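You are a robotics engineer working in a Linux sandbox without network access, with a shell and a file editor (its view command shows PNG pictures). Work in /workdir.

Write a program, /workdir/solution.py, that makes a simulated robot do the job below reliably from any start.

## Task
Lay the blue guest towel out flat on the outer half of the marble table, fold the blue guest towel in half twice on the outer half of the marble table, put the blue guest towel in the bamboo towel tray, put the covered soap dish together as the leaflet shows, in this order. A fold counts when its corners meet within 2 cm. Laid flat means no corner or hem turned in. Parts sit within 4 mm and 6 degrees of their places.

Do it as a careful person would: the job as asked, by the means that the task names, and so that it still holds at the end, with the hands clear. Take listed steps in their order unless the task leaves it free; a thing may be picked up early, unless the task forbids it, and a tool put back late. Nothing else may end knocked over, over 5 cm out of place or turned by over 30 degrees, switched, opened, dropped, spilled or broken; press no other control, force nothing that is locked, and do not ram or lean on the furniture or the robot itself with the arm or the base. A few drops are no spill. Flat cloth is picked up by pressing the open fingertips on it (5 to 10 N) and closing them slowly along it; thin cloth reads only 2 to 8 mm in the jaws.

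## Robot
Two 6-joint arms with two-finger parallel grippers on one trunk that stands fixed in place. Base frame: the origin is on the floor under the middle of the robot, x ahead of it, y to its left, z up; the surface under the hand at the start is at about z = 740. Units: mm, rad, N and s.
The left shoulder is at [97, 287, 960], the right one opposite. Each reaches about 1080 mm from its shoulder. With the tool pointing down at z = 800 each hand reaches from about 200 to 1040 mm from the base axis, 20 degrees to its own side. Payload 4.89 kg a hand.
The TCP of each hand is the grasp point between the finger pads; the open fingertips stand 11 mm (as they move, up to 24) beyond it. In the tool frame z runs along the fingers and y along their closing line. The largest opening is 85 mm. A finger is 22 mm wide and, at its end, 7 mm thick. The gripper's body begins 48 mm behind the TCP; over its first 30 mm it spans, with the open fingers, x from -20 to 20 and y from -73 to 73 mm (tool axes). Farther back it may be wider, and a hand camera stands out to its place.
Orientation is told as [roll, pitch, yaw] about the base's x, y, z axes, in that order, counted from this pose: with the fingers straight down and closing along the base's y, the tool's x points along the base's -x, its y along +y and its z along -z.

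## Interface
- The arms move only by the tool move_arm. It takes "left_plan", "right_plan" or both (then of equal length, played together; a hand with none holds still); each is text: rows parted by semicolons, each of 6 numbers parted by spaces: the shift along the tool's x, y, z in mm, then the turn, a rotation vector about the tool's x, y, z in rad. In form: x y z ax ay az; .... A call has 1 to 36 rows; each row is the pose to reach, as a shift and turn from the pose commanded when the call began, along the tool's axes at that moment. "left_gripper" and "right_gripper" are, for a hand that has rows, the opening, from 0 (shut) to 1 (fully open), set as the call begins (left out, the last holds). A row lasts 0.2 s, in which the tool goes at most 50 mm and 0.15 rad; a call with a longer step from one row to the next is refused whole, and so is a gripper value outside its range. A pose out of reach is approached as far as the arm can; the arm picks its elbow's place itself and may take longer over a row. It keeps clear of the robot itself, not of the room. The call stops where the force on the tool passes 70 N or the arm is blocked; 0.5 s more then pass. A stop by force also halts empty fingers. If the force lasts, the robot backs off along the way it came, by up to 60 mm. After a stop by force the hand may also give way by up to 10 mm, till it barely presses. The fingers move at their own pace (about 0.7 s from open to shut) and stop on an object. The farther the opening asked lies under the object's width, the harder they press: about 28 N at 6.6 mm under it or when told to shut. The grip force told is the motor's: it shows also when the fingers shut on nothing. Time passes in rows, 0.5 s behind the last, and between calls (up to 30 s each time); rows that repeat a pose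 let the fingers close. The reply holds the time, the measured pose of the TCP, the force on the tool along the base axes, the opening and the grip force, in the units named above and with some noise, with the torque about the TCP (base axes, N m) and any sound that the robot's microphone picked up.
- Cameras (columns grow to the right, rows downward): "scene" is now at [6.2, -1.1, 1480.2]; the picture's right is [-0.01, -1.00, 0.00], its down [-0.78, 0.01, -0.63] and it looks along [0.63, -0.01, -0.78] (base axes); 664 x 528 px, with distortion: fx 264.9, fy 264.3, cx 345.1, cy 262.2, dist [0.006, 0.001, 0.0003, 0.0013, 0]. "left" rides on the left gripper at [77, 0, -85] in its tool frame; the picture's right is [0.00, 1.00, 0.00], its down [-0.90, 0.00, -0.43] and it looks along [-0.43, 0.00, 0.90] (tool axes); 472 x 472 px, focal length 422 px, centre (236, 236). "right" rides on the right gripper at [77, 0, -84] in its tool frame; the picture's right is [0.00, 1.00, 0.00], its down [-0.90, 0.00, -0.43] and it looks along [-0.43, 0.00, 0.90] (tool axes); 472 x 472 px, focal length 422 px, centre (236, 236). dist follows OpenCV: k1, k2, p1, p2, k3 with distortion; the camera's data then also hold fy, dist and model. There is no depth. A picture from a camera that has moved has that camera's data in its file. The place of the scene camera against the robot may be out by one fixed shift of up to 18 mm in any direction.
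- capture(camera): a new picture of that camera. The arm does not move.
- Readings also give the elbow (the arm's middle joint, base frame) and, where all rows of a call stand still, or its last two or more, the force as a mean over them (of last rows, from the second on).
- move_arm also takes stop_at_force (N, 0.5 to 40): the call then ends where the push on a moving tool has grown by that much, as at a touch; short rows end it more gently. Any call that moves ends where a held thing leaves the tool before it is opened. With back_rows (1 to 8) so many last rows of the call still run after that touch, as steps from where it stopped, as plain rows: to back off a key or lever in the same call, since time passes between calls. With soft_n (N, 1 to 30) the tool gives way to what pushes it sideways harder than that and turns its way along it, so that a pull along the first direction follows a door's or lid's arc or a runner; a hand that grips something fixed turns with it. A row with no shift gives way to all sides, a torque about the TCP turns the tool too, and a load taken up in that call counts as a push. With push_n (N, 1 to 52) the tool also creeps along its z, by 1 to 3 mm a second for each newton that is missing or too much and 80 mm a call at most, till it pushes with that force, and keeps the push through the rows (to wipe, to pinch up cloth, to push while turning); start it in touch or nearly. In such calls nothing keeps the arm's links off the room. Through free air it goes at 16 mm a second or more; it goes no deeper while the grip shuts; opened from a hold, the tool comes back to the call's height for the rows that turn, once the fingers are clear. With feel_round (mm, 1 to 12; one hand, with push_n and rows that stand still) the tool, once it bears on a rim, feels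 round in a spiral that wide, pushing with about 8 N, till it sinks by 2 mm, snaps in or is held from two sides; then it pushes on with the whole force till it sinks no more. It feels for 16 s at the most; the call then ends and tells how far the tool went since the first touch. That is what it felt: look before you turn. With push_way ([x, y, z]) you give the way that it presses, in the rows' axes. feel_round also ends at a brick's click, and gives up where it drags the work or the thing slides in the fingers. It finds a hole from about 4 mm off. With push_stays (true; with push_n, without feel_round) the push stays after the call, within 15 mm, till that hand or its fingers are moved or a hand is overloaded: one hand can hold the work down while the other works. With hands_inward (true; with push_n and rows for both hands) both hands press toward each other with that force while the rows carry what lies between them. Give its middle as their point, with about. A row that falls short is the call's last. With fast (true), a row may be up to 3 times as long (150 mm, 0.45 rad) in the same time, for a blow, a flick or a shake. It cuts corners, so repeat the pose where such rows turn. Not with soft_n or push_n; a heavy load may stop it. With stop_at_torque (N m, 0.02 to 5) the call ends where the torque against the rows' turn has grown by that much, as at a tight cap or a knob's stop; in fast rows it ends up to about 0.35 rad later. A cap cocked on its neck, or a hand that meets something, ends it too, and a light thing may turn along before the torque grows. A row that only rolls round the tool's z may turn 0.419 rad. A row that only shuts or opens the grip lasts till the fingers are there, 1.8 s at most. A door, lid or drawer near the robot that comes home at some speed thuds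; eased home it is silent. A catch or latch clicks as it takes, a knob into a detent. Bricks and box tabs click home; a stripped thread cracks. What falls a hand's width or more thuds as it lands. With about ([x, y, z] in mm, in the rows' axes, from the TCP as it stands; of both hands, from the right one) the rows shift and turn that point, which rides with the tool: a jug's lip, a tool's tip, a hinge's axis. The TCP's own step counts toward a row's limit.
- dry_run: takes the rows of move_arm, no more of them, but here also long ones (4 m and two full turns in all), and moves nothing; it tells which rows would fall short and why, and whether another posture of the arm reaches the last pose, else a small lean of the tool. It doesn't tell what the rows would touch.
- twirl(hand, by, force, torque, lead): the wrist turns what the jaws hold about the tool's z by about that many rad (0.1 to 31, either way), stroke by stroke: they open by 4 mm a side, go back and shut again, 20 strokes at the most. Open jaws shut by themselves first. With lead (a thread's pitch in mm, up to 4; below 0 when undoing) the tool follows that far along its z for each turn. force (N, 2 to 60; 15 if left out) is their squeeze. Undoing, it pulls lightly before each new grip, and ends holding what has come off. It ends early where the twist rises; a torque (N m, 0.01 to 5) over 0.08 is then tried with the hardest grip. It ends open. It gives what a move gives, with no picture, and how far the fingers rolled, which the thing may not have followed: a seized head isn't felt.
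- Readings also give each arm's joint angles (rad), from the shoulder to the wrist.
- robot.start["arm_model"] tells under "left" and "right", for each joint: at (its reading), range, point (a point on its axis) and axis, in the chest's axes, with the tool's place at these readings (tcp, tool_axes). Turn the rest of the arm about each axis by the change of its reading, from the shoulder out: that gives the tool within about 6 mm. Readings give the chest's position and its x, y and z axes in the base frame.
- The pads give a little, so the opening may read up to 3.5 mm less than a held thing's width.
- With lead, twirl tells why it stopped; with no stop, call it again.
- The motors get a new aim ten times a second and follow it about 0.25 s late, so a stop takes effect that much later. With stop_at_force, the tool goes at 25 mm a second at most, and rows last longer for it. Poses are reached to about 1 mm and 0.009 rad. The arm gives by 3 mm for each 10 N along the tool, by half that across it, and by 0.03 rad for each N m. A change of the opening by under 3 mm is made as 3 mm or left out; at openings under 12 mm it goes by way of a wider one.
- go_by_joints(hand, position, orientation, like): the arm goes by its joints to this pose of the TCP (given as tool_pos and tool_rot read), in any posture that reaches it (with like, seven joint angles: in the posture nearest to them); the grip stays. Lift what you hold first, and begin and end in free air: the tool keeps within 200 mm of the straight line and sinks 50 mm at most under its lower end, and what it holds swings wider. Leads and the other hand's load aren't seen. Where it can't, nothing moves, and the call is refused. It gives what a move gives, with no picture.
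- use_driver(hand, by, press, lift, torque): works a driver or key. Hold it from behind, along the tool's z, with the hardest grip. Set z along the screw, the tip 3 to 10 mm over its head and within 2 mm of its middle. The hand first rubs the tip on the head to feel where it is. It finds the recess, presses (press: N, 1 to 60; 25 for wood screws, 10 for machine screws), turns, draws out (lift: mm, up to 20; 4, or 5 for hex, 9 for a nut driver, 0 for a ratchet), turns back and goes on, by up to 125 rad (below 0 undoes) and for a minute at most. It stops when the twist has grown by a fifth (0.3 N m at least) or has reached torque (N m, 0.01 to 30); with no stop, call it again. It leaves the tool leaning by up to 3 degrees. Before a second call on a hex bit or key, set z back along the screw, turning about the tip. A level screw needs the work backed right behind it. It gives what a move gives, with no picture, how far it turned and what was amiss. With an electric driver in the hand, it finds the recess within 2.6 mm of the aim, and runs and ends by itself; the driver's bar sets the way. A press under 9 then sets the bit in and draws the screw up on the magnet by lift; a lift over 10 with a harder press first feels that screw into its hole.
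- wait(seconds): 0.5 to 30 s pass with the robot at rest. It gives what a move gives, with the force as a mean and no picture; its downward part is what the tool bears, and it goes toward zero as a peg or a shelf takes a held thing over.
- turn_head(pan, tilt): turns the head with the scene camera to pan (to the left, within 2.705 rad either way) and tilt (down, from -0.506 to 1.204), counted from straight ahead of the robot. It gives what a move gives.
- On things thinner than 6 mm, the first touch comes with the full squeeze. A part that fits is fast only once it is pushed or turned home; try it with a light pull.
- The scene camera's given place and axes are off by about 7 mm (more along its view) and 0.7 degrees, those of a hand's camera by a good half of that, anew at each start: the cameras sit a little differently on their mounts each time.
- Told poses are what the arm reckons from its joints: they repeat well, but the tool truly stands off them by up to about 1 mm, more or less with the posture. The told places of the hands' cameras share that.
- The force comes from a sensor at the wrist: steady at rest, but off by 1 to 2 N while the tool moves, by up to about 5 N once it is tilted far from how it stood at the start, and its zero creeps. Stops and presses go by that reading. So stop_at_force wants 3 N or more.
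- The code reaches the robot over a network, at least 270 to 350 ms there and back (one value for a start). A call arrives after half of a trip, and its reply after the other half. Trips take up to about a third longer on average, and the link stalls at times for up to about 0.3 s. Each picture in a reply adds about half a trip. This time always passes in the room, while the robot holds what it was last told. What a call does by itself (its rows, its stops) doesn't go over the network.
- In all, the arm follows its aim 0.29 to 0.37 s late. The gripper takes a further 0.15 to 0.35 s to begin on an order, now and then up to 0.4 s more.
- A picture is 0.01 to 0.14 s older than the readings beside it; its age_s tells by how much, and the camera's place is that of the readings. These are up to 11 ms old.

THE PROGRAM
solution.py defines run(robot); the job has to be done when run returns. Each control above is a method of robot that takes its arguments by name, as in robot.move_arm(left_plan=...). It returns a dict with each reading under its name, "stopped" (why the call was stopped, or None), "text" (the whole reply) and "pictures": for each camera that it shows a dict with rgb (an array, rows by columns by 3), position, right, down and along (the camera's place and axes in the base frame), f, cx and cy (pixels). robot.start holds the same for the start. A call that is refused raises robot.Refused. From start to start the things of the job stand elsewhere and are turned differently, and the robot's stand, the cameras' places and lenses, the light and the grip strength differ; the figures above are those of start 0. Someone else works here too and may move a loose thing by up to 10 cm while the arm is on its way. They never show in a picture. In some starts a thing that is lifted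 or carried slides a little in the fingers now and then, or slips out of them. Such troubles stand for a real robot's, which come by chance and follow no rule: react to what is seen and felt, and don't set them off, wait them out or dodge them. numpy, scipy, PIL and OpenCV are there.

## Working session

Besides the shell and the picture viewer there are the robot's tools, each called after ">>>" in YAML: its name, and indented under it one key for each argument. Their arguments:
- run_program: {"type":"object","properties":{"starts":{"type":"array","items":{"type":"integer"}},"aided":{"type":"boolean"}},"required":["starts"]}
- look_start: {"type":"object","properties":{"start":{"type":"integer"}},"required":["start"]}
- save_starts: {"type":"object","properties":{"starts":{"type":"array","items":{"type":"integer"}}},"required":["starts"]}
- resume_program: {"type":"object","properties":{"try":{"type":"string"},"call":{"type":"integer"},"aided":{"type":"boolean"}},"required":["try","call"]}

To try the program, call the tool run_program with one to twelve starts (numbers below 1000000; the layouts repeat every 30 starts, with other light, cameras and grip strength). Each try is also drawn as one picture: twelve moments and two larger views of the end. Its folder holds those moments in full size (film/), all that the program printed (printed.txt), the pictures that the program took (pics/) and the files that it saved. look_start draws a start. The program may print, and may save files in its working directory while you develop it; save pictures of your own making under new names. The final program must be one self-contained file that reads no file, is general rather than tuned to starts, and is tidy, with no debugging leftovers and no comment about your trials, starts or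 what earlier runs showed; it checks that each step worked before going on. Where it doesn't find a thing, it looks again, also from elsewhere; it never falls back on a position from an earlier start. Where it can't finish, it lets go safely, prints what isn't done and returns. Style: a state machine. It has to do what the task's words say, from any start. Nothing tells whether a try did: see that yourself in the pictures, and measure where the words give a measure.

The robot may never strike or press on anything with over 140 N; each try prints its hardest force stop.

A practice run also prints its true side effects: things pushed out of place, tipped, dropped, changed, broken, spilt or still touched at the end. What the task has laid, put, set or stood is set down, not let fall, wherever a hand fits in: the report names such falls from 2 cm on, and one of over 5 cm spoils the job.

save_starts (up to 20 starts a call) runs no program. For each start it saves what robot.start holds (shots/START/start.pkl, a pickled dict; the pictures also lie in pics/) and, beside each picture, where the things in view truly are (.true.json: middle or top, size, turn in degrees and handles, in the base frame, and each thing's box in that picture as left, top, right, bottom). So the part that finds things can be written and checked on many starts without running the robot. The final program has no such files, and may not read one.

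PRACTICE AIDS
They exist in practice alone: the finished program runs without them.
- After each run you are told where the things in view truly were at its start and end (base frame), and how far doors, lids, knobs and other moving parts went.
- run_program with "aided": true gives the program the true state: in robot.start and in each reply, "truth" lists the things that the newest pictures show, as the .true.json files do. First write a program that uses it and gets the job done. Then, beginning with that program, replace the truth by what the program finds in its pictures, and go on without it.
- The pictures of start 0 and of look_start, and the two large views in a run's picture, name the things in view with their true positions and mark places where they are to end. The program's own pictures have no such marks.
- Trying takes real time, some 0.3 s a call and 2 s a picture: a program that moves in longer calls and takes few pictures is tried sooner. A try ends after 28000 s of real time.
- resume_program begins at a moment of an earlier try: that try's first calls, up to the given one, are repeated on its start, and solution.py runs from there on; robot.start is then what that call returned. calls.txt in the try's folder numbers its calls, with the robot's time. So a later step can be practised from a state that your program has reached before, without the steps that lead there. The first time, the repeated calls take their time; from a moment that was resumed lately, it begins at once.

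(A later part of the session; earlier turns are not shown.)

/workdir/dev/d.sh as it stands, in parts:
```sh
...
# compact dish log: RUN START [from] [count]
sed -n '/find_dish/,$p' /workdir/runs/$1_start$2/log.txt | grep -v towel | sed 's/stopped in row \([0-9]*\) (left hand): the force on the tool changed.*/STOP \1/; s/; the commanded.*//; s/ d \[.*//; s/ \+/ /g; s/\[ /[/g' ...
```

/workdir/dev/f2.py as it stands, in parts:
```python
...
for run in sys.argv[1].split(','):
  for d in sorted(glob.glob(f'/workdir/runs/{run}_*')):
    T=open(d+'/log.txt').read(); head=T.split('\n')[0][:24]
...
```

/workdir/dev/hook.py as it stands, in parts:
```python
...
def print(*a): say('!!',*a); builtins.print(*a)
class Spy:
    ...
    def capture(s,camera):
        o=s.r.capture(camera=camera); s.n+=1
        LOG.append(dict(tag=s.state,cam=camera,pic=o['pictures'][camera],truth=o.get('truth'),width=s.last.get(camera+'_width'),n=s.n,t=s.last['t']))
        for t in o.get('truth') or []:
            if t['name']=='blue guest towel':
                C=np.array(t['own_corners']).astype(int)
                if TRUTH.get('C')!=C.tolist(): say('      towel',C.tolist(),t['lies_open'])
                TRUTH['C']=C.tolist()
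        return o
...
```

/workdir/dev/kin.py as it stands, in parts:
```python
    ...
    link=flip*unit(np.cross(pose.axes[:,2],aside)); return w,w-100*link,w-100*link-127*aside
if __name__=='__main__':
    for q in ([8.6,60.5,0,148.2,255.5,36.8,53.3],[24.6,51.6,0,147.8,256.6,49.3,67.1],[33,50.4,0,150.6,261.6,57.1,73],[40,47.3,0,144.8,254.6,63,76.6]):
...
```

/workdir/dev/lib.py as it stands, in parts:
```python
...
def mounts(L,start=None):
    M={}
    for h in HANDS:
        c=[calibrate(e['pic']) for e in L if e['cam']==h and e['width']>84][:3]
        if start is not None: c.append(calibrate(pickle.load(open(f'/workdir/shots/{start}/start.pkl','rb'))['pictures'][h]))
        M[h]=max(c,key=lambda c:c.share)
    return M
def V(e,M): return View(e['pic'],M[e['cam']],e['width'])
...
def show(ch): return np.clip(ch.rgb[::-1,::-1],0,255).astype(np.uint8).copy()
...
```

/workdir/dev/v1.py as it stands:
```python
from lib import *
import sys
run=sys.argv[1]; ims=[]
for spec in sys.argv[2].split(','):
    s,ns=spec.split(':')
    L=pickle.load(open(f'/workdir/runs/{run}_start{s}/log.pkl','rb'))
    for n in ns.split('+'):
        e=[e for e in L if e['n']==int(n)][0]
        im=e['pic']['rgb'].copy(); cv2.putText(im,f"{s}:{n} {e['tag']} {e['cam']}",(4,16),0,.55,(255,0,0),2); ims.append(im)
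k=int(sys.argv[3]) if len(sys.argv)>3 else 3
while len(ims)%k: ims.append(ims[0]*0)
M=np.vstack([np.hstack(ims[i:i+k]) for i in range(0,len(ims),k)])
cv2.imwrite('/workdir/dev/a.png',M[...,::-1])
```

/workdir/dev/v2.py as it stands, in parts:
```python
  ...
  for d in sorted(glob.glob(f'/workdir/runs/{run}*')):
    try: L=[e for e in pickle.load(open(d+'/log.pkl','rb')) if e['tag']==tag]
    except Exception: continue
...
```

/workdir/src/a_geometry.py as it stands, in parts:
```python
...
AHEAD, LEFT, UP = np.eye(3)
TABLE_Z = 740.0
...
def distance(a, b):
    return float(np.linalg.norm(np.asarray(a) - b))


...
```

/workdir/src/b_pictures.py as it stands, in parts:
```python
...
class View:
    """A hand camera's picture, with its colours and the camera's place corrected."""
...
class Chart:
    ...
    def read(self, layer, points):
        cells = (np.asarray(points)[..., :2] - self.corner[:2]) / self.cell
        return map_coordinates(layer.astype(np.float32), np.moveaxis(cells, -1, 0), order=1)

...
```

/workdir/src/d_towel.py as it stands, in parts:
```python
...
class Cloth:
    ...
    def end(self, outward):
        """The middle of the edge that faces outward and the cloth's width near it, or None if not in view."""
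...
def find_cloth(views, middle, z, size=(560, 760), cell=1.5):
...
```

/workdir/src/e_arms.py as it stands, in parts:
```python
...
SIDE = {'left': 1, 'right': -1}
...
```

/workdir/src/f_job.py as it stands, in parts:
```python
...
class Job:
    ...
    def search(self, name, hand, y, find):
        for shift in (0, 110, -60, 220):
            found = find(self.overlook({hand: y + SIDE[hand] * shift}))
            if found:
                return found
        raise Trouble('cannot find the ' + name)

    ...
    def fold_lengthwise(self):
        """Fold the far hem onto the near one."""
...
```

View /workdir/dev/a.png

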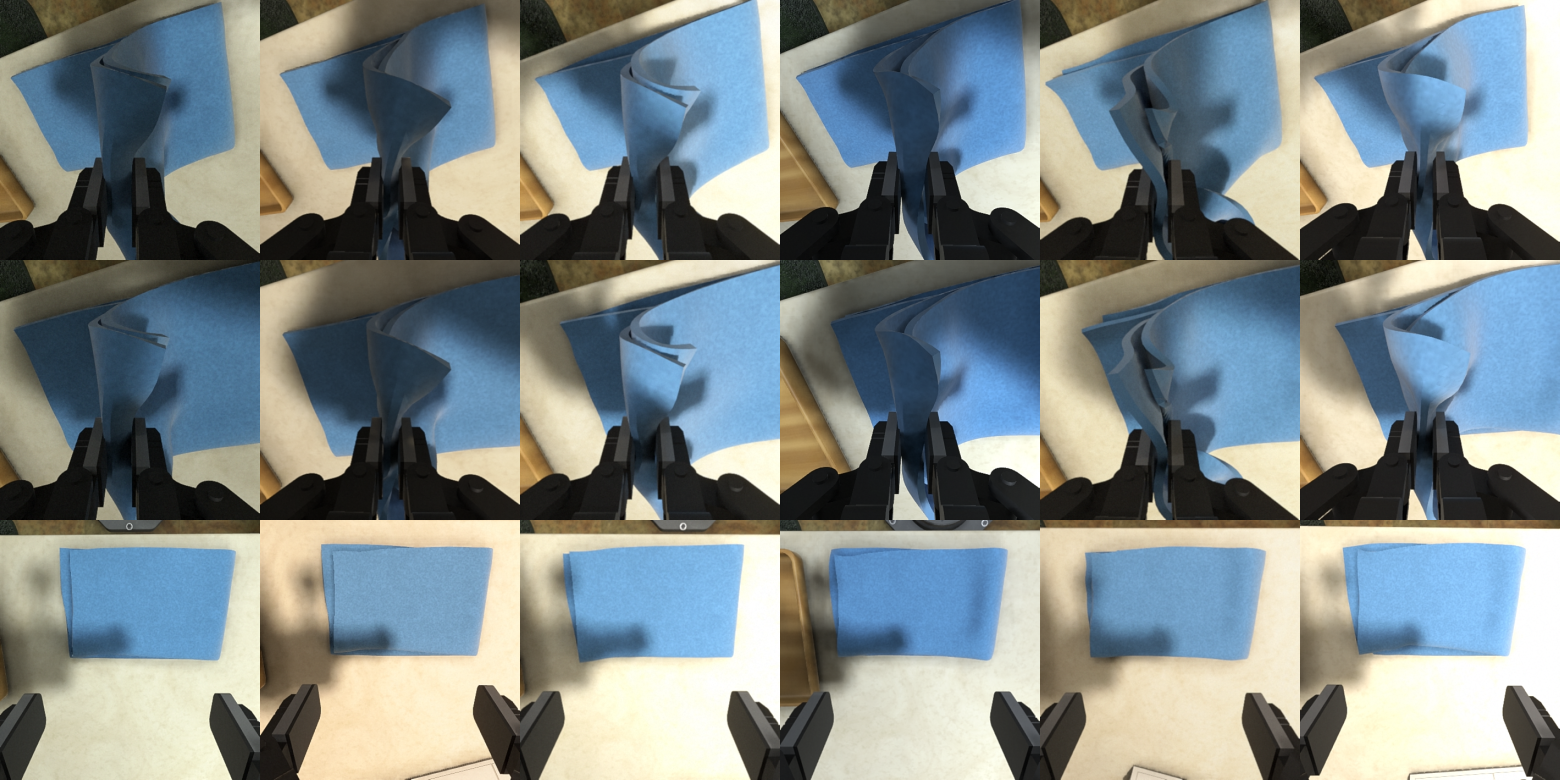

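```bash
cd /workdir && f(){ sed 's/ \+/ /g; s/\[ /[/g; s/array//g; s/; the commanded.*//' | awk '/push_n/{l=$0;next}{if(l){print l;l=""};print}' | cut -c1-175; }; echo == 3; sed -n '/^fold_lengthwise/,/^fold_across/p' runs/017_start3/log.txt | f; sed -n '/^slide_to_edge/,$p' runs/017_start3/log.txt | f | head -14; echo == 18; sed -n '/^stow/,$p' runs/017_start18/log.txt | f | grep -v TEXT | head -64
```

```text
== 3
fold_lengthwise (call 55)
 56 117.8 14 l [471.8 339.7 1037.9] F[0 0 0] w84.8 | r [472.9 -88.2 1037.6] F[0 -1 1] w84.8 
 NOTE corners [(([620.7, 348.1, 746.5]), ([325.9, 346. , 746.5])), (([613.3, -93.7, 746.5]), ([325.1, -98.8, 746.5]))]
 59 120.7 5 l [605.3 329.2 889.8] F[0 0 1] w44.9 | r [599.4 -76.7 890.6] F[0 -1 0] w44.9 
 60 122.5 4 l [606.1 329.4 769.2] F[0 0 0] w44.9 | r [599.7 -75.9 771.1] F[0 -1 0] w44.9 
 62 126.2 2 l [605.8 329.4 767.3] F[-1 -1 6] w3.6 | r [599.7 -75.3 767. ] F[-1 -2 8] w5.0 push_n 
 63 129.7 13 l [454.8 322.8 857.1] F[1 0 1] w3.6 | r [448.1 -88.7 857.4] F[1 0 1] w5.0 
 towel [[445, -107, 836], [341, -94, 751], [343, 350, 745], [450, 327, 832]] 0.53
 NOTE left S0 [345.7 349.9 746.5] 144.1 52.0 50.0
 NOTE right S0 [343.5 -96.8 746.5] 151.8 38.6 38.6
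 66 132.7 5 l [429.1 322.8 819.4] F[0 0 0] w3.6 | r [416.6 -91.1 825.5] F[1 0 0] w5.0 
 towel [[415, -110, 804], [341, -94, 751], [343, 350, 745], [426, 327, 794]] 0.51
 NOTE left S1 [345.1 349.9 746.5] 140.5
 towel [[415, -110, 804], [341, -94, 751], [343, 350, 745], [425, 327, 794]] 0.51
 NOTE right S1 [341.8 -101.8 746.5] 149.7
 69 135.9 6 l [395.2 322.4 779.9] F[1 -5 1] w3.6 | r [380.2 -97.6 780.8] F[1 4 0] w5.0 
 NOTE end [([395.2, 322.3, 756. ]), ([380.2, -97.5, 756.9])]
 70 138.3 1 l [395.4 322.4 780. ] F[1 0 1] w49.5 | r [380.2 -97.4 781. ] F[0 -1 0] w50.5 
 71 140.1 4 l [382.3 323.7 824.8] F[0 0 0] w49.5 | r [367.4 -98.9 825.5] F[0 -1 0] w50.5 
check_strip (call 71)
 72 141.9 4 l [420.5 308.5 943.3] F[0 0 0] w85.1 | r [419.3 -62.6 944.8] F[0 0 0] w85.1 
 towel [[397, -108, 770], [338, -95, 751], [317, 342, 744], [407, 333, 757]] 0.51
 NOTE left strip [320. 341.7 749.8] 1.6 140.0
 NOTE right strip [340.6 -95.9 749.8] 9.4 144.0
RESULT F1 left [90 -9 13] right [59 -13 19] base [317 342 744] [338 -95 751]
fold_across (call 74)
slide_to_edge (call 92)
 93 186.6 9 r [397.1 64.8 779.6] F[1 -2 3] w85.1 
 95 193.5 22 r [333.9 314.4 771.7] F[1 -3 4] w86.1 push_n 
 96 194.6 2 r [334.7 314.5 796.2] F[0 0 0] w85.1 
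 SHORT right [333.9 314.4 840. ] [334.7 314.5 796.2] [0.1 -0.1 -0. ] [59.6 50.8 0. 68.3 119.2 89.9 64.1]
 TEXT t: 194.6 / left_tool_pos: [366.9, 641.1, 1060.5] / left_tool_rot: [0.002, 0.002, -0.595] / left_ft_force: [0.1, 0.0, 0.2] / left_torque: [-0.01, 0.02, 0.02] / left_width
!! Interrupted: the right hand fell short
recover (call 96)
 97 195.8 3 r [334.9 314.6 796.4] F[0 0 0] w85.1 
 SHORT right [334.7 314.5 900. ] [334.9 314.6 796.4] [0. 0. 0.] [59.6 50.8 0. 68.3 119.2 90. 64.1]
 TEXT t: 195.8 / left_tool_pos: [366.9, 641.1, 1060.5] / left_tool_rot: [0.002, 0.002, -0.595] / left_ft_force: [0.2, 0.2, 0.2] / left_torque: [-0.03, 0.02, 0.02] / left_width
!! Interrupted: the right hand fell short
recover (call 97)
 98 196.9 3 r [334.9 314.6 796.4] F[0 0 0] w85.1 
== 18
stow (call 79)
 NOTE lean 65.9
 80 155.9 9 r [326.9 28.8 854. ] F[-2 1 2] w85.2 
 81 158.4 7 r [328.1 63. 757.8] F[-2 0 2] w85.2 stopped in row 7 (right hand): the arm was blocked (forearm on something outside)
!! Interrupted: stopped in row 7 (right hand): the arm was blocked (forearm on something outside)
recover (call 81)
 82 160.2 4 r [328.3 63. 899.7] F[-2 0 2] w85.2 
inspect_towel (call 82)
 83 163.3 10 l [503.6 173.3 1172.1] F[0 1 0] w85.2 | r [507. -108.2 1171.5] F[0 0 0] w85.2 
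 towel [[315, 53, 738], [322, 67, 727], [323, 60, 756], [321, 48, 742]] 0.26
 86 166.4 5 l [381.7 302.1 1170.7] F[0 1 0] w85.2 | r [382.6 19.1 1171.4] F[0 0 0] w85.2 
 whole True area 0.246 flaw 9.3 [149.5 210.9 145.7 229.9] [(([315.1, 274.7, 746.5]), np.float32(0.34)), (([324.1, 48.2, 746.5]), np.float32(0.37))]
lay_out (call 88)
 89 172.7 20 l [327.6 264.6 909.4] F[0 0 0] w84.8 | r [333.6 61.1 910.2] F[1 0 0] w85.2 
 92 175.5 4 l [325.8 262.9 771.5] F[0 0 6] w52.4 | r [334. 61.5 772.4] F[1 0 6] w52.8 
 94 179.3 2 l [325.4 263.2 767. ] F[0 0 0] w0.0 | r [332.8 61. 771.7] F[-2 1 6] w0.0 push_n 
 95 182.0 1 l [325.5 263.5 767.5] F[-1 1 2] w52.0 | r [331.9 61.2 772.6] F[-1 -1 1] w52.8 
 96 183.7 3 l [324.9 263.6 811.5] F[0 0 0] w52.0 | r [333.6 60.8 815.2] F[0 0 0] w52.0 
inspect_towel (call 96)
 97 185.1 2 l [325. 263.4 880. ] F[0 1 0] w52.0 | r [333.3 60.7 878.6] F[0 0 -1] w52.0 
 98 190.0 19 r [507.2 -109.1 1169.5] F[-1 0 -1] w85.2 
 99 192.9 9 l [508. 174. 1170.3] F[0 1 0] w85.2 | r [507.2 -109.4 1169.4] F[0 0 0] w85.2 
 towel [[317, 36, 721], [330, 49, 710], [313, 47, 736], [319, 33, 729]] 0.24
 102 195.9 5 l [372.8 291.4 1170.5] F[0 1 0] w85.2 | r [373.3 8.1 1172.7] F[0 0 0] w85.2 
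 whole True area 0.215 flaw 11.4 [127.5 213.1 137.3 224.5] [(([428.9, 259.5, 760.5]), np.float32(0.32)), (([447.8, 53.1, 755.9]), np.float32(0.34))]
lay_out (call 104)
 105 201.9 19 l [416.7 250. 910. ] F[0 0 0] w85.2 | r [435.9 63.9 910.5] F[0 0 0] w85.2 
 108 204.7 4 l [417.1 248.9 772.2] F[-2 1 7] w52.8 | r [435.8 63.7 772.3] F[-2 -1 7] w52.8 
 110 212.5 2 l [417.6 246.9 776.8] F[0 -6 8] w6.5 | r [435.1 66.4 776.2] F[-2 8 8] w6.5 push_n 
 111 216.6 15 l [457.4 149.5 1170.3] F[2 -8 -1] w4.0 | r [472.8 -26.1 1173.7] F[-3 8 -1] w4.3 
 112 218.1 13 l [458.1 148.6 1170. ] F[2 -6 -1] w4.0 | r [471.5 -27. 1174.1] F[-2 6 0] w4.3 stop_at_force stopped in row 3 (right hand): the force on the tool changed by as mu
 113 221.1 35 l [599. 280. 1223.4] F[0 0 0] w4.0 | r [427.7 272. 1217.3] F[0 0 0] w4.3 stopped in row 11 (left hand): the arm was blocked (arm near the other arm)
!! Interrupted: stopped in row 11 (left hand): the arm was blocked (arm near the other arm)
recover (call 113)
 114 225.1 15 l [598.8 279.9 789.1] F[-2 2 15] w4.0 | r [428.1 271.1 782.9] F[0 0 0] w4.3 
 115 227.8 1 l [598.9 279.9 791.8] F[0 1 1] w28.8 | r [428.1 271.1 783.1] F[0 0 0] w29.2 
 116 229.4 3 l [598.2 278.6 828.9] F[0 1 0] w28.8 | r [423.3 263.4 826.9] F[0 0 0] w29.2 
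 117 231.0 2 l [597.9 278.9 899.9] F[0 0 0] w28.8 | r [423.5 263.5 899.4] F[0 0 0] w29.2 
inspect_towel (call 117)
 118 234.4 11 r [506.1 -110.2 1170.6] F[-1 1 0] w84.8 
 119 237.4 9 l [505.6 172.8 1172. ] F[0 1 0] w85.2 | r [506. -110.6 1170.8] F[0 1 0] w84.8 
 towel [[558, 290, 743], [617, 314, 752], [399, 290, 746], [397, 263, 743]] 0.25
 122 240.8 7 l [525.3 419.2 1171.7] F[0 1 0] w85.2 | r [524.2 136.1 1172.1] F[0 0 0] w84.8 
 whole True area 0.233 flaw 52.0 [86.4 265.5 111.2 274.8] [(([579.5, 353.9, 774.6]), np.float32(0.42)), (([405.7, 227.8, 753.6]), np.float32(0.34))]
lay_out (call 124)
 125 247.2 20 l [580.1 337.9 909.5] F[0 0 1] w85.2 | r [417.3 240.2 909. ] F[0 0 0] w84.8 
 128 250.1 4 l [580.2 336. 778. ] F[0 -7 19] w54.8 | r [414.9 239.2 771.4] F[0 0 4] w52.0 
 130 253.7 2 l [580. 336.8 787. ] F[-1 -1 4] w15.1 | r [416.6 240.7 774. ] F[1 0 4] w0.0 push_n stopped in row 2 (left hand): the held thing left the tool
 131 255.8 1 l [579.9 337.8 786.3] F[1 0 1] w52.0 | r [416.5 240.4 772.8] F[0 -1 1] w52.0 
 132 257.4 3 l [579.5 337.8 830.7] F[0 0 0] w52.0 | r [416.7 239.8 817.5] F[0 0 -1] w52.0 
inspect_towel (call 132)
 133 258.8 2 l [579.5 337.6 879. ] F[0 0 0] w52.0 | r [416.5 239.8 878.6] F[0 0 0] w52.0 
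 134 263.6 19 r [506.8 -108.7 1170.5] F[0 0 0] w84.8 
 135 266.4 9 l [507.6 171.6 1169.2] F[0 1 0] w85.2 | r [506.9 -108.6 1170.5] F[0 0 0] w84.8 
 towel [[551, 289, 743], [618, 315, 751], [395, 285, 743], [393, 262, 743]] 0.26
 whole True area 0.257 flaw 34.0 [89.9 267. 133. 269.7] [(([652. , 337.4, 746.5]), np.float32(0.43)), (([395.5, 314.9, 746.5]), np.float32(0.42))]
lay_out (call 137)
 138 271.2 13 l [640.6 325.3 909.4] F[0 0 0] w85.2 | r [408.2 305.2 910.1] F[0 0 0] w84.8 
 141 274.3 4 l [647.3 328.6 791.7] F[-5 -2 11] w66.5 | r [406.9 307.3 788.7] F[-2 -2 5] w52.8 stopped in row 4 (left hand): the force on the tool passed its limit at 70 N (the
!! Interrupted: stopped in row 4 (left hand): the force on the tool passed its limit at 70 N (the readings are from after the stop)
recover (call 141)
 142 276.8 3 l [649. 330.5 898.6] F[-1 0 0] w63.1 | r [406. 308. 898.6] F[0 0 0] w52.8 
inspect_towel (call 142)
 143 280.2 12 r [502.7 -108.5 1171.9] F[0 1 0] w85.2 
```

View /workdir/runs/017_start18/film.png

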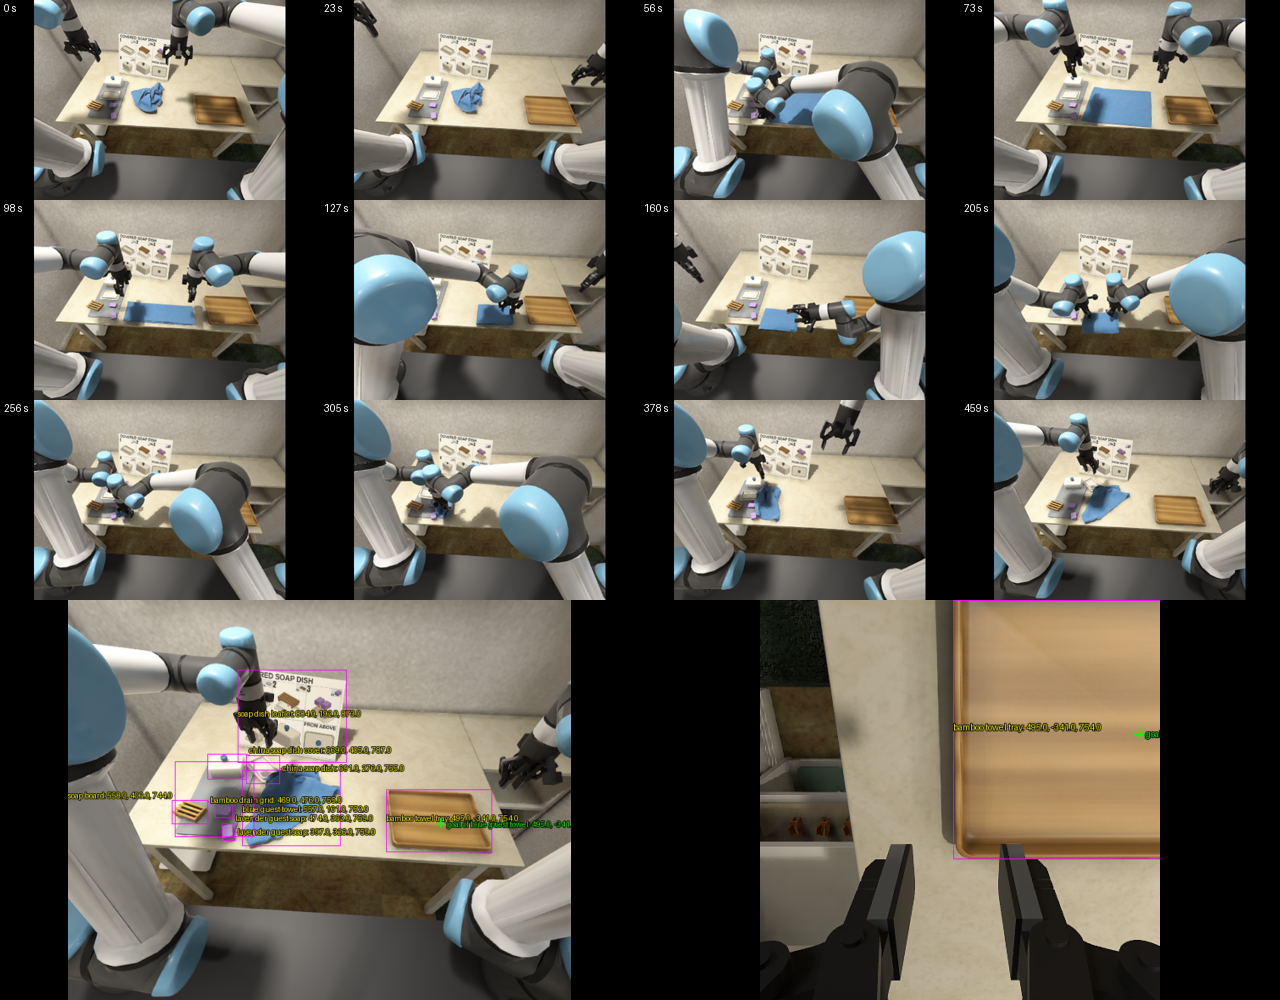

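```bash
cd /workdir && cat dev/carry.py; for d in runs/014*; do grep -E "CARRY|TRIAL|HANG|RESULT [A-L] " $d/log.txt | sed 's/ \+/ /g; s/\[ /[/g' | cut -c1-130 | head -12; done | head -70; cd dev; python3 v1.py 017 3:64+65+67+68+73+74 3; python3 -c "
import cv2; im=cv2.imread('a.png'); cv2.imwrite('a.png',cv2.resize(im,None,fx=.8,fy=.8,interpolation=cv2.INTER_AREA))"
```

```text
# carry experiments
BASE=dict(side=75,th=.6,w=60,gap=4,push=7,steps=4,hang=0.,lay=.6,run=45,back=50)
CV={'A':{}, 'B':dict(hang=-.5),'C':dict(hang=-.95),'D':dict(w=80),'E':dict(w=80,hang=-.6),'F':dict(side=42,hang=-.5),
    'G':dict(lay=.2),'H':dict(th=.85,w=70,hang=-.4,lay=.7),'I':dict(hang=.6),'J':dict(w=46,hang=-.5,steps=3),'L':dict(side=105,hang=-.5)}
def truth(job,hands=('right',)):
    for h in hands: job.arms.look(h)
def corners(): return np.array(TRUTH['C'])[TRUTH['k']]
def delta(name,before):
    C=corners(); d=(C-C[0])-(before-before[0]); say('DELTA',name,d[1,:2],d[2,:2],d[3,:2],'spread %.0f -> %.0f'%(spread(before),spread(C)))
def carry(job,name,dest,floor):
    if name=='K': return kclamp(job,dest,floor)
    arms=job.arms; v=dict(BASE,**CV[name]); th,w,gap=v['th'],v['w'],v['gap']; cl=job.cloth; before=corners()
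    along=cl.lengthwise(); front=np.cross(UP,along); hem,cr=cl.end(along),cl.end(-along); L=distance(hem.middle,cr.middle); W=cr.width
    say('CARRY',name,'L %.0f W %.0f yaw %.1f'%(L,W,np.degrees(heading(along))-90))
    p=cr.middle+(W/2-v['side'])*front; o=-along; h='right'
    pose=reaching(h,at(p+o*(gap-w/2*np.cos(th)),TABLE_Z+5+w/2*np.sin(th)),lean(closing_along(o,0),o,th),w)
    arms.move(Leg({h:shifted(pose,60*UP)}),Leg({h:pose},20),grip={h:w})
    opt=dict(push_n=v['push'],push_way=[float(x) for x in -arms.aim[h].axes[2]])
    for _ in range(4):
        arms.stay([h],3,**opt)
        if arms.support(h)>.5*v['push']: break
    for k in range(1,v['steps']): arms.stay([h],3,opening=w-(w-16)*k/v['steps'],**opt)
    arms.stay([h],2,opening=0,**opt); say('    C pinched',arms.opening(h)); truth(job); result('pinched')
    if arms.opening(h)<1.2: arms.release([h],w); job.look_at_stack(cl.middle,TABLE_Z); return
    A=arms.aim[h]; tips=arms.fingertips(h); hang=L-.6*(w-gap)+12
    way=-LEFT if floor==TABLE_Z else -job.tray.axes[:,0]; ax=closing_along(way,0)
    end=at(dest+(W/2-v['side'])*np.cross(UP,-way)+way*(hang-L/2),0)
    legs=dragging({h:end},{h:ax},way,hang,v['run'],floor,18,20)
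    for k,f in enumerate((0,0,0,0,.15,.6,1,1)):
        legs[k]=Leg({h:reaching(h,to_base(legs[k].poses[h],UP*24),lean(ax,way,v['hang']*(1-f)+v['lay']*f))},legs[k].step)
    arms.move(Leg({h:shifted(A,50*UP)},18),Leg({h:reaching(h,tips-v['back']*o+(hang-20)*UP,lean(closing_along(o,0),o,(th+v['hang'])/2))},30),
              Leg({h:reaching(h,tips-(v['back']+40)*o+(hang+45)*UP,lean(ax,way,v['hang']))},25),legs[0],hold=3); truth(job); result('hanging')
    arms.move(*legs[1:]); truth(job); result('laid'); arms.release([h],48)
    job.look_at_stack(dest,floor); result('C '+name); delta(name,before)
def kclamp(job,dest,floor):
    arms=job.arms; cl=job.cloth; before=corners(); along=cl.lengthwise(); hem=cl.end(along); h='right'
    near=hem.middle[0]-hem.width/2; shift=np.array([job.front-45-near,-70,0]); say('CARRY K',shift)
    pose=reaching(h,at(cl.middle+15*AHEAD,TABLE_Z+32),downward(),OPEN)
    arms.move(Leg({h:shifted(pose,60*UP)}),Leg({h:pose},20),grip={h:OPEN})
    for _ in range(4):
        arms.stay([h],3,push_n=5)
        if arms.support(h)>3: break
    arms.play({h:[shifted(arms.aim[h],shift*k/10) for k in range(1,11)]},push_n=5); truth(job); result('slid'); job.park(h)
    h='left'; th=1.05; c=corners(); y=c[:,1].mean(); x=job.front-25
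    ax=lean(downward(),LEFT,th); P=lambda dy,z,dx=0:Pose(np.array([x+dx,y+dy,z])-ax[:,2]*11,ax)
    arms.move(Leg({h:P(60,860)}),grip={h:OPEN}); truth(job,[h])
    arms.move(Leg({h:P(60,738)},30),Leg({h:P(-36,738)},15)); truth(job,[h]); result('round')
    arms.move(Leg({h:P(-30,750)},6)); arms.stay([h],2,opening=0); say('    C pinched',arms.opening(h)); truth(job,[h]); result('pinched')
    tips=arms.fingertips(h); way=unit([-.5,.87,0]); hang=215
    end=at(dest+np.array([-55,70,0]),0); ax2=downward()
    legs=dragging({h:end},{h:ax2},way,hang,45,floor,20,20)
    for k,f in enumerate((0,0,0,0,.3,.7,1,1)):
        legs[k]=Leg({h:reaching(h,to_base(legs[k].poses[h],UP*24),lean(ax2,LEFT,.8*f))},legs[k].step)
    arms.move(Leg({h:shifted(arms.aim[h],60*UP)},18),Leg({h:reaching(h,tips+np.array([70,-60,hang+50]),ax2)},30),legs[0],hold=3); truth(job,[h]); result('hanging')
    arms.move(*legs[1:]); truth(job,[h]); result('laid'); arms.release([h],44); job.park(h)
    job.look_at_stack(dest,floor); result('C K'); delta('K',before)
CARRY A L 227 W 150 yaw -0.0
RESULT C A [15 9 6] [21 17 11] [13 -3 17] base [456 30 743] spread 27
CARRY B L 231 W 148 yaw -1.6
RESULT C B [21 22 3] [30 33 8] [19 9 15] base [457 13 743] spread 45
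CARRY C L 234 W 148 yaw -3.5
CARRY K [-63.6 -70. 0. ]
RESULT C K [-6 172 0] [-49 128 0] [-20 -33 0] base [493 1 743] spread 205
CARRY B L 255 W 154 yaw 50.0
CARRY K [-67.5 -70. 0. ]
RESULT C K [0 26 0] [-11 23 2] [-19 8 12] base [473 116 743] spread 26
CARRY C L 224 W 149 yaw 9.0
CARRY G L 221 W 152 yaw -3.7
RESULT C G [7 9 8] [-3 -2 11] [-6 -18 17] base [426 99 743] spread 30
CARRY J L 227 W 150 yaw -2.6
RESULT C J [20 34 3] [24 13 12] [22 -9 18] base [403 85 743] spread 43
CARRY C L 239 W 144 yaw -0.0
CARRY H L 216 W 147 yaw 10.3
RESULT C H [15 20 1] [18 32 4] [23 13 15] base [443 69 743] spread 37
CARRY C L 231 W 152 yaw 2.5
CARRY J L 221 W 150 yaw 0.8
RESULT C J [138 104 -13] [71 96 -13] [-2 5 5] base [363 125 756] spread 173
CARRY L L 223 W 150 yaw -0.9
CARRY E L 231 W 154 yaw 0.7
CARRY C L 221 W 150 yaw -0.6
CARRY F L 228 W 150 yaw -3.2
```

View /workdir/dev/a.png

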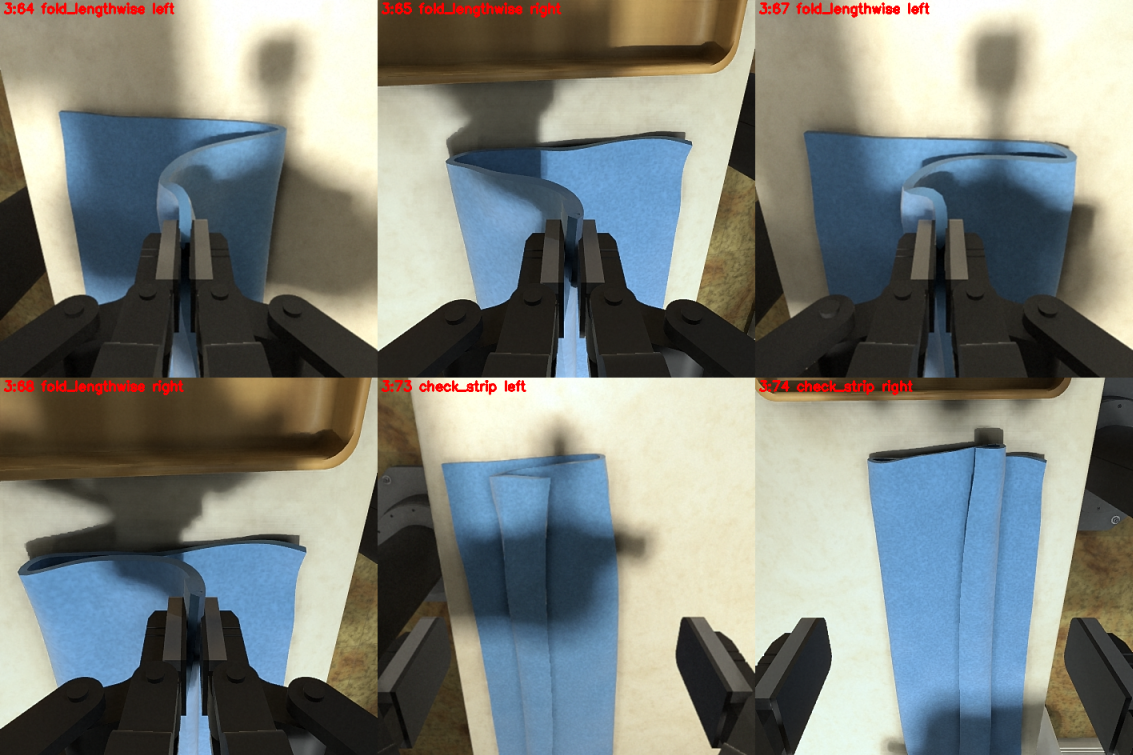

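```bash
cd /workdir/dev && cat > edges.py <<'E'
from lib import *
import re,os
def samples():
    out=[]
    for run in ('012','013','014','015','017'):
        for d in sorted(glob.glob(f'/workdir/runs/{run}_*')):
            L=pickle.load(open(d+'/log.pkl','rb')); M=mounts(L)
            for i,e in enumerate(L):
                last=i+1==len(L) or L[i+1]['tag']!=e['tag']
                if e['width']<84 or not(e['tag']=='check_strip' or (e['tag'] in('fold_across','stow') and last)): continue
                T=[t for t in e['truth'] if t['name']=='blue guest towel']
                if T: out.append(dict(name=d[-11:].split('/')[-1].replace('_start',':'),tag=e['tag'],cam=e['cam'],view=V(e,M),C=np.array(T[0]['own_corners']),mid=np.array(T[0]['centre'])))
    return out
if __name__=='__main__':
    S=samples()
    for s in S: s['view'].channels={}
    pickle.dump([dict(s,view=s['view'].__dict__) for s in S],open('/tmp/edges.pkl','wb')); print(len(S))
E
python3 edges.py; cat > edges2.py <<'E'
from lib import *
def load():
    S=pickle.load(open('/tmp/edges.pkl','rb'))
    for s in S: v=View.__new__(View); v.__dict__=s['view']; s['view']=v
    return S
def lines(cloth):
    light=np.log(cloth.chart.rgb[...,1:].mean(-1)+10)
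    fine=cv2.GaussianBlur(light,(0,0),0.8)-cv2.GaussianBlur(light,(0,0),2.5)
    best=np.zeros_like(fine)
    for a in np.radians(np.arange(0,180,7.5)):
        k=np.zeros((31,31),np.uint8); d=np.array([np.cos(a),np.sin(a)])*15
        cv2.line(k,tuple(np.rint(15-d).astype(int).tolist()),tuple(np.rint(15+d).astype(int).tolist()),1)
        inner=cv2.erode((cloth.mask).astype(np.uint8),np.ones((11,11)))
        best=np.maximum(best,-cv2.filter2D(fine*inner,-1,k/k.sum()))
    return best
if __name__=='__main__':
    S=load(); ims=[]
    for s in S:
        if s['tag']==sys.argv[1] and s['name'][:3] in sys.argv[2].split(','):
            C=s['C']; v=s['view']
            if s['tag']=='check_strip':
                k=np.argsort(-C[:,1]*SIDE[s['cam']])[:2]; mid=C[k].mean(0)+(70,-70*SIDE[s['cam']],0); sp=distance(*C[k,:2]); size=(210,190)
            else: mid=s['mid']; sp=max(distance(a[:2],b[:2]) for a in C for b in C); size=(190,280)
            cl=find_cloth([v],mid,TABLE_Z+(10 if s['tag']=='check_strip' else 13),size,1.0)
            if not cl: continue
            im=show(cl.chart); r=np.clip(lines(cl)[::-1,::-1]*255/.02,0,255).astype(np.uint8); r[~cl.mask[::-1,::-1]]=60
            im=np.dstack([r]*3); cv2.putText(im,'%s %.0f'%(s['name'],sp),(2,12),0,.45,(255,255,0),1); ims.append(im)
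    k=1560//ims[0].shape[1]
    while len(ims)%k: ims.append(ims[0]*0)
    cv2.imwrite('a.png',np.vstack([np.hstack(ims[i:i+k]) for i in range(0,len(ims),k)])[...,::-1])
E
python3 edges2.py fold_across 015,017
```

```text
156
```

View /workdir/dev/a.png

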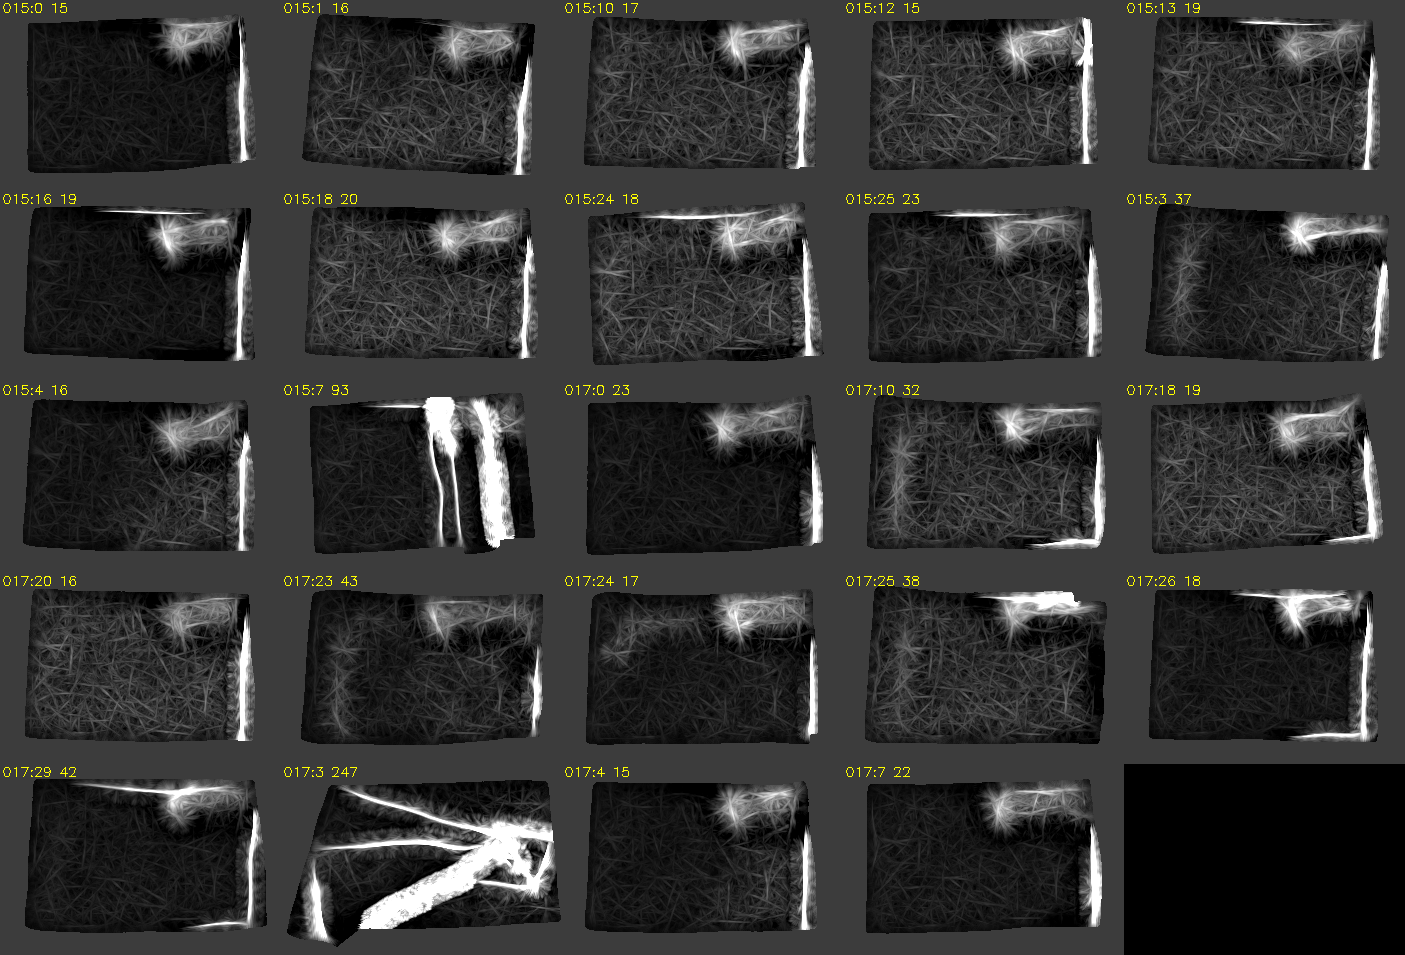

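```bash
cd /workdir/dev && cat > edges3.py <<'E'
from edges2 import *
def lines2(cloth,s1,s2,deep):
    light=np.log(cloth.chart.rgb[...,1:].mean(-1)+10)
    fine=cv2.GaussianBlur(light,(0,0),s2)-cv2.GaussianBlur(light,(0,0),s1)
    depth=cv2.distanceTransform(cloth.mask.astype(np.uint8),cv2.DIST_L2,5)
    fine=np.clip(fine,-.03,.03)*(depth>deep)
    best=0
    for a in np.radians(np.arange(0,180,7.5)):
        k=np.zeros((31,31),np.uint8); d=np.array([np.cos(a),np.sin(a)])*15
        cv2.line(k,tuple(np.rint(15-d).astype(int).tolist()),tuple(np.rint(15+d).astype(int).tolist()),1)
        best=max(best,cv2.filter2D(fine,-1,k/k.sum()).max())
    return best*1000
S=load(); R={}
for s in S:
    C=s['C']; v=s['view']
    if s['tag']=='check_strip':
        k=np.argsort(-C[:,1]*SIDE[s['cam']])[:2]; mid=C[k].mean(0)+(70,-70*SIDE[s['cam']],0); sp=distance(*C[k,:2]); size=(420,320); z=9.75
    else: mid=s['mid']; sp=max(distance(a[:2],b[:2]) for a in C for b in C); size=(400,400); z=13+6*(s['tag']=='stow')
    cl=find_cloth([v],mid,TABLE_Z+z,size,1.0)
    if not cl: continue
    if s['tag']=='check_strip': e=cl.end(SIDE[s['cam']]*LEFT); dims=(0,e.width if e else 0)
    else: dims=(cl.length,cl.width)
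    R.setdefault(s['tag'],[]).append((round(sp),s['name']+s['cam'][0],*[round(lines2(cl,*p),1) for p in ((.8,2.5,24),(.6,1.5,24))],*np.round(dims).astype(int).tolist()))
for t,r in R.items():
    r.sort(); print(t)
    good=[x for x in r if x[0]<=(17 if t=='check_strip' else 0)]
    if good: A=np.array([x[2:] for x in good]); print(len(good),'good: pct 0,50,90,100',np.percentile(A,[0,50,90,100],axis=0).T.round(1).tolist())
    print('; '.join(' '.join(map(str,x)) for x in r if x not in good))
E
python3 edges3.py
```

```text
check_strip
92 good: pct 0,50,90,100 [[3.6, 13.8, 26.4, 28.3], [2.6, 8.8, 15.4, 17.7], [0.0, 0.0, 0.0, 0.0], [138.0, 145.0, 148.0, 151.0]]
18 017:25l 16.1 8.7 0 145; 26 013:4r 8.0 6.3 0 151; 60 017:3r 30.0 30.0 0 143; 90 017:3l 30.0 30.0 0 140
fold_across
11 014:4r 18.8 10.0 224 154; 15 015:0r 13.0 6.2 229 153; 15 015:12r 18.3 9.7 228 149; 15 017:4r 13.6 8.6 231 150; 16 015:1r 13.0 7.0 229 153; 16 015:4r 16.2 8.0 231 151; 16 017:20r 14.2 8.7 229 150; 17 015:10r 16.2 8.0 231 151; 17 017:24r 17.1 10.0 231 154; 18 013:0r 14.4 7.6 235 149; 18 015:24r 18.6 10.6 231 157; 18 017:26r 17.6 10.5 229 152; 19 013:12r 19.7 12.2 232 155; 19 014:0r 18.0 9.3 231 153; 19 015:13r 16.4 8.1 231 151; 19 015:16r 20.7 9.3 231 153; 19 017:18r 16.2 9.4 231 151; 20 014:2r 30.0 30.0 239 155; 20 015:18r 19.1 9.4 232 151; 22 013:24r 19.5 12.5 235 154; 22 014:24r 23.5 16.7 224 161; 22 017:7r 14.0 8.1 237 149; 23 015:25r 14.6 6.7 234 153; 23 017:0r 14.0 8.0 238 153; 24 014:7r 22.9 12.2 234 153; 27 013:18r 20.7 12.6 237 154; 28 013:13r 23.3 12.8 234 152; 29 013:2r 14.2 6.4 242 155; 30 014:3r 20.1 13.4 237 158; 32 017:10r 15.6 8.5 237 153; 33 013:27r 23.3 12.6 239 153; 36 013:7r 24.2 12.5 239 152; 37 015:3r 14.7 9.5 242 152; 38 017:25r 12.1 6.6 238 157; 39 013:16r 30.0 30.0 242 151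; 42 014:13r 30.0 30.0 248 154; 42 017:29r 12.6 6.5 241 153; 43 017:23r 12.3 7.0 241 154; 64 014:18r 30.0 30.0 223 169; 69 014:27r 30.0 30.0 227 157; 75 014:16r 30.0 30.0 224 155; 93 015:7r 30.0 30.0 221 158; 230 013:4r 30.0 28.7 306 185; 247 017:3r 30.0 30.0 273 161; 280 014:12r 30.0 22.1 340 181
stow
15 017:26r 22.0 10.9 232 150; 16 015:12r 13.6 7.8 227 150; 16 015:13r 12.8 7.5 231 150; 16 015:1r 11.2 7.4 228 150; 16 015:4r 15.2 8.7 228 151; 17 015:16r 16.1 7.3 229 150; 17 015:25r 12.4 6.8 236 152; 17 017:20r 13.5 7.7 232 152; 20 017:4r 16.6 8.6 230 149; 23 017:0r 14.9 7.4 236 151; 24 017:24r 18.0 10.7 224 156; 25 017:10r 15.9 8.3 237 152; 38 017:23r 11.0 6.1 231 158; 43 017:29r 15.4 8.4 243 152; 160 017:25r 11.2 7.2 242 161
```

```bash
cd /workdir/dev && cat > f1.py <<'E'
import sys,re,glob,numpy as np
num=lambda s:[float(x) for x in re.findall(r'-?\d+\.?\d*',s)]
rows=[]
for run in sys.argv[1].split(','):
  for d in sorted(glob.glob(f'/workdir/runs/{run}_*')):
    T=open(d+'/log.txt').read()
    for m in re.finditer(r'^fold_lengthwise(?:(?!^fold_lengthwise).)*?RESULT F1[^\n]*',T,re.S|re.M):
        b=m.group(0)
        try:
            s0=[num(x) for x in re.findall(r'NOTE \w+ S0 (.*)',b)]; end=num(re.search(r'NOTE end (.*)',b).group(1)); r=np.reshape(num(b.split('RESULT F1')[1]),(4,3)); c=np.reshape(num(re.search(r'NOTE corners (.*)',b).group(1)),(4,3))
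            s1=[num(x) for x in re.findall(r'NOTE \w+ S1 (.*)',b)]
            w=num(' '.join(re.findall(r' w([\d.]+)',[l for l in b.split('\n') if 'push_n' in l][-1])))
            for k in (0,1):
                rows.append((s0[k][-2],end[3*k]-r[2+k][0]-r[k][0],w[k],c[2*k][0]-c[2*k+1][0],s1[k][0]-r[2+k][0],r[k][0],r[k][1],r[k][2],end[3*k+1]-r[2+k][1]-r[k][1],d[-11:].split('/')[-1].replace('_start',':')+'lr'[k]))
        except Exception as e: print(d,e)
rows.sort()
print('est true w len slid dx dy dz inset')
print('\n'.join('   '.join('%3.0f %3.0f %4.1f %3.0f %3.0f %3.0f %3.0f %3.0f %3.0f %-8s|'%r for r in rows[i:i+2]) for i in range(0,len(rows),2)))
A=np.array([r[:-1] for r in rows if abs(r[5])<25]); print('fit true~est',np.polyfit(A[:,0],A[:,1],1),'res',np.std(A[:,1]-np.polyval(np.polyfit(A[:,0],A[:,1],1),A[:,0])).round(2),'std true',A[:,1].std().round(2),'slid',A[:,4].mean().round(1),A[:,4].std().round(1),'dx',A[:,5].mean().round(1),A[:,5].std().round(1))
E
python3 f1.py 015,017
```

```text
est true w len slid dx dy dz inset
 20  26  3.2 287  -1 -10   0   7   7 015:24r |    21  23  3.6 290   1  -5  -9   8 -14 015:13l |
 21  23  2.4 288   1  -5  -9   8 -13 015:4l  |    23  25  3.2 286  -0  -5  -5   9 -18 015:25l |
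 26  41  3.1 290   9  -7 -12  14 -11 017:18l |    26  24  3.6 287  -8  -5 -17  12 -12 017:25l |
 26  24  3.2 284  -1   0 -17  12 -13 017:23l |    28  23  3.1 285  -9  -8  -7  13 -20 015:18l |
 29  25  2.7 286  -4  -3  -9   8 -12 015:0l  |    31  24  3.3 289  -8  -5  -8  11 -12 015:1l  |
 32  36  3.5 287   4  -4  -6  10 -18 015:16l |    32  33  3.7 295   2  -2  -5   6 -16 015:24l |
 32  37  2.7 284   4  -1 -14  10 -11 017:0l  |    32  39  5.9 293   5  -3 -12  11  13 017:4r  |
 33  41  4.1 293   2 -10  -6  11  10 015:16r |    33  41  4.1 293   9  -1 -15  13  15 017:29r |
 33  40  4.3 294   6  -1 -10   9  12 017:20r |    33  41  4.3 294   7  -1 -13  11  15 017:7r  |
 33  40  4.1 287   4  -3 -14  10 -13 017:29l |    33  40  3.8 292   2  -8 -11  10  17 015:4r  |
 33  40  4.3 294   8  -2 -11  12  17 015:7r  |    33  39  4.5 291   1  -7  -8  11  15 015:1r  |
 34  39  4.3 289   8   2 -13   6  14 017:10r |    35  40  4.8 293   3  -4  -8  11  14 015:25r |
 35  40  4.4 294   5  -3  -9  10  18 015:0r  |    35  41  5.0 288   7  -1  -8   9  14 015:3r  |
 36  42  4.3 293   5  -5  -6  14  11 015:12r |    36  42  4.8 294   5  -1 -16  11  17 017:25r |
 36  38  3.5 286   2   0 -10  11 -18 017:4l  |    36  43  4.3 294   1  -9  -8  11  14 015:13r |
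 36  43  4.3 293   2  -8  -8  11  15 015:18r |    37  43  4.3 293   2  -4 -13  11  16 017:18r |
 38  44  4.0 294   1  -7  -6  11   7 017:26r |    38  42  4.4 288   7   3  -8  16   6 017:24r |
 39 -17  5.0 288   4  59 -13  19  10 017:3r  |    39  37  4.3 279   3   6 -15  20  17 017:23r |
 40  26  3.2 295  -7   8 -12   9 -14 017:24l |    41  43  4.3 286   1  -5  -8   9  17 015:10r |
 43  44  4.4 294  -1  -1  -9  11  12 017:0r  |    44  60  2.7 282  11  -7 -11   9  -5 015:7l  |
 45  46  3.6 286  -2  -3 -13  10 -14 017:20l |    45  58  3.1 283   5  -8 -15   9  -8 017:7l  |
 47  54  3.2 284   5  -5  -9  11 -11 015:12l |    49  56  4.3 294   1  -5 -16  11 -13 017:10l |
 49  42  4.9 292  -1   3  -5  11 -18 015:10l |    50  52  2.7 290  -3  -5 -11  16 -15 017:26l |
 50  42  4.3 295  -8  -3  -9  11 -13 015:3l  |    52 -12  3.6 295  28  90  -9  13 -11 017:3l  |
fit true~est [0.96487572 4.82001198] res 5.84 std true 9.26 slid 1.8 4.8 dx -3.4 3.8
```

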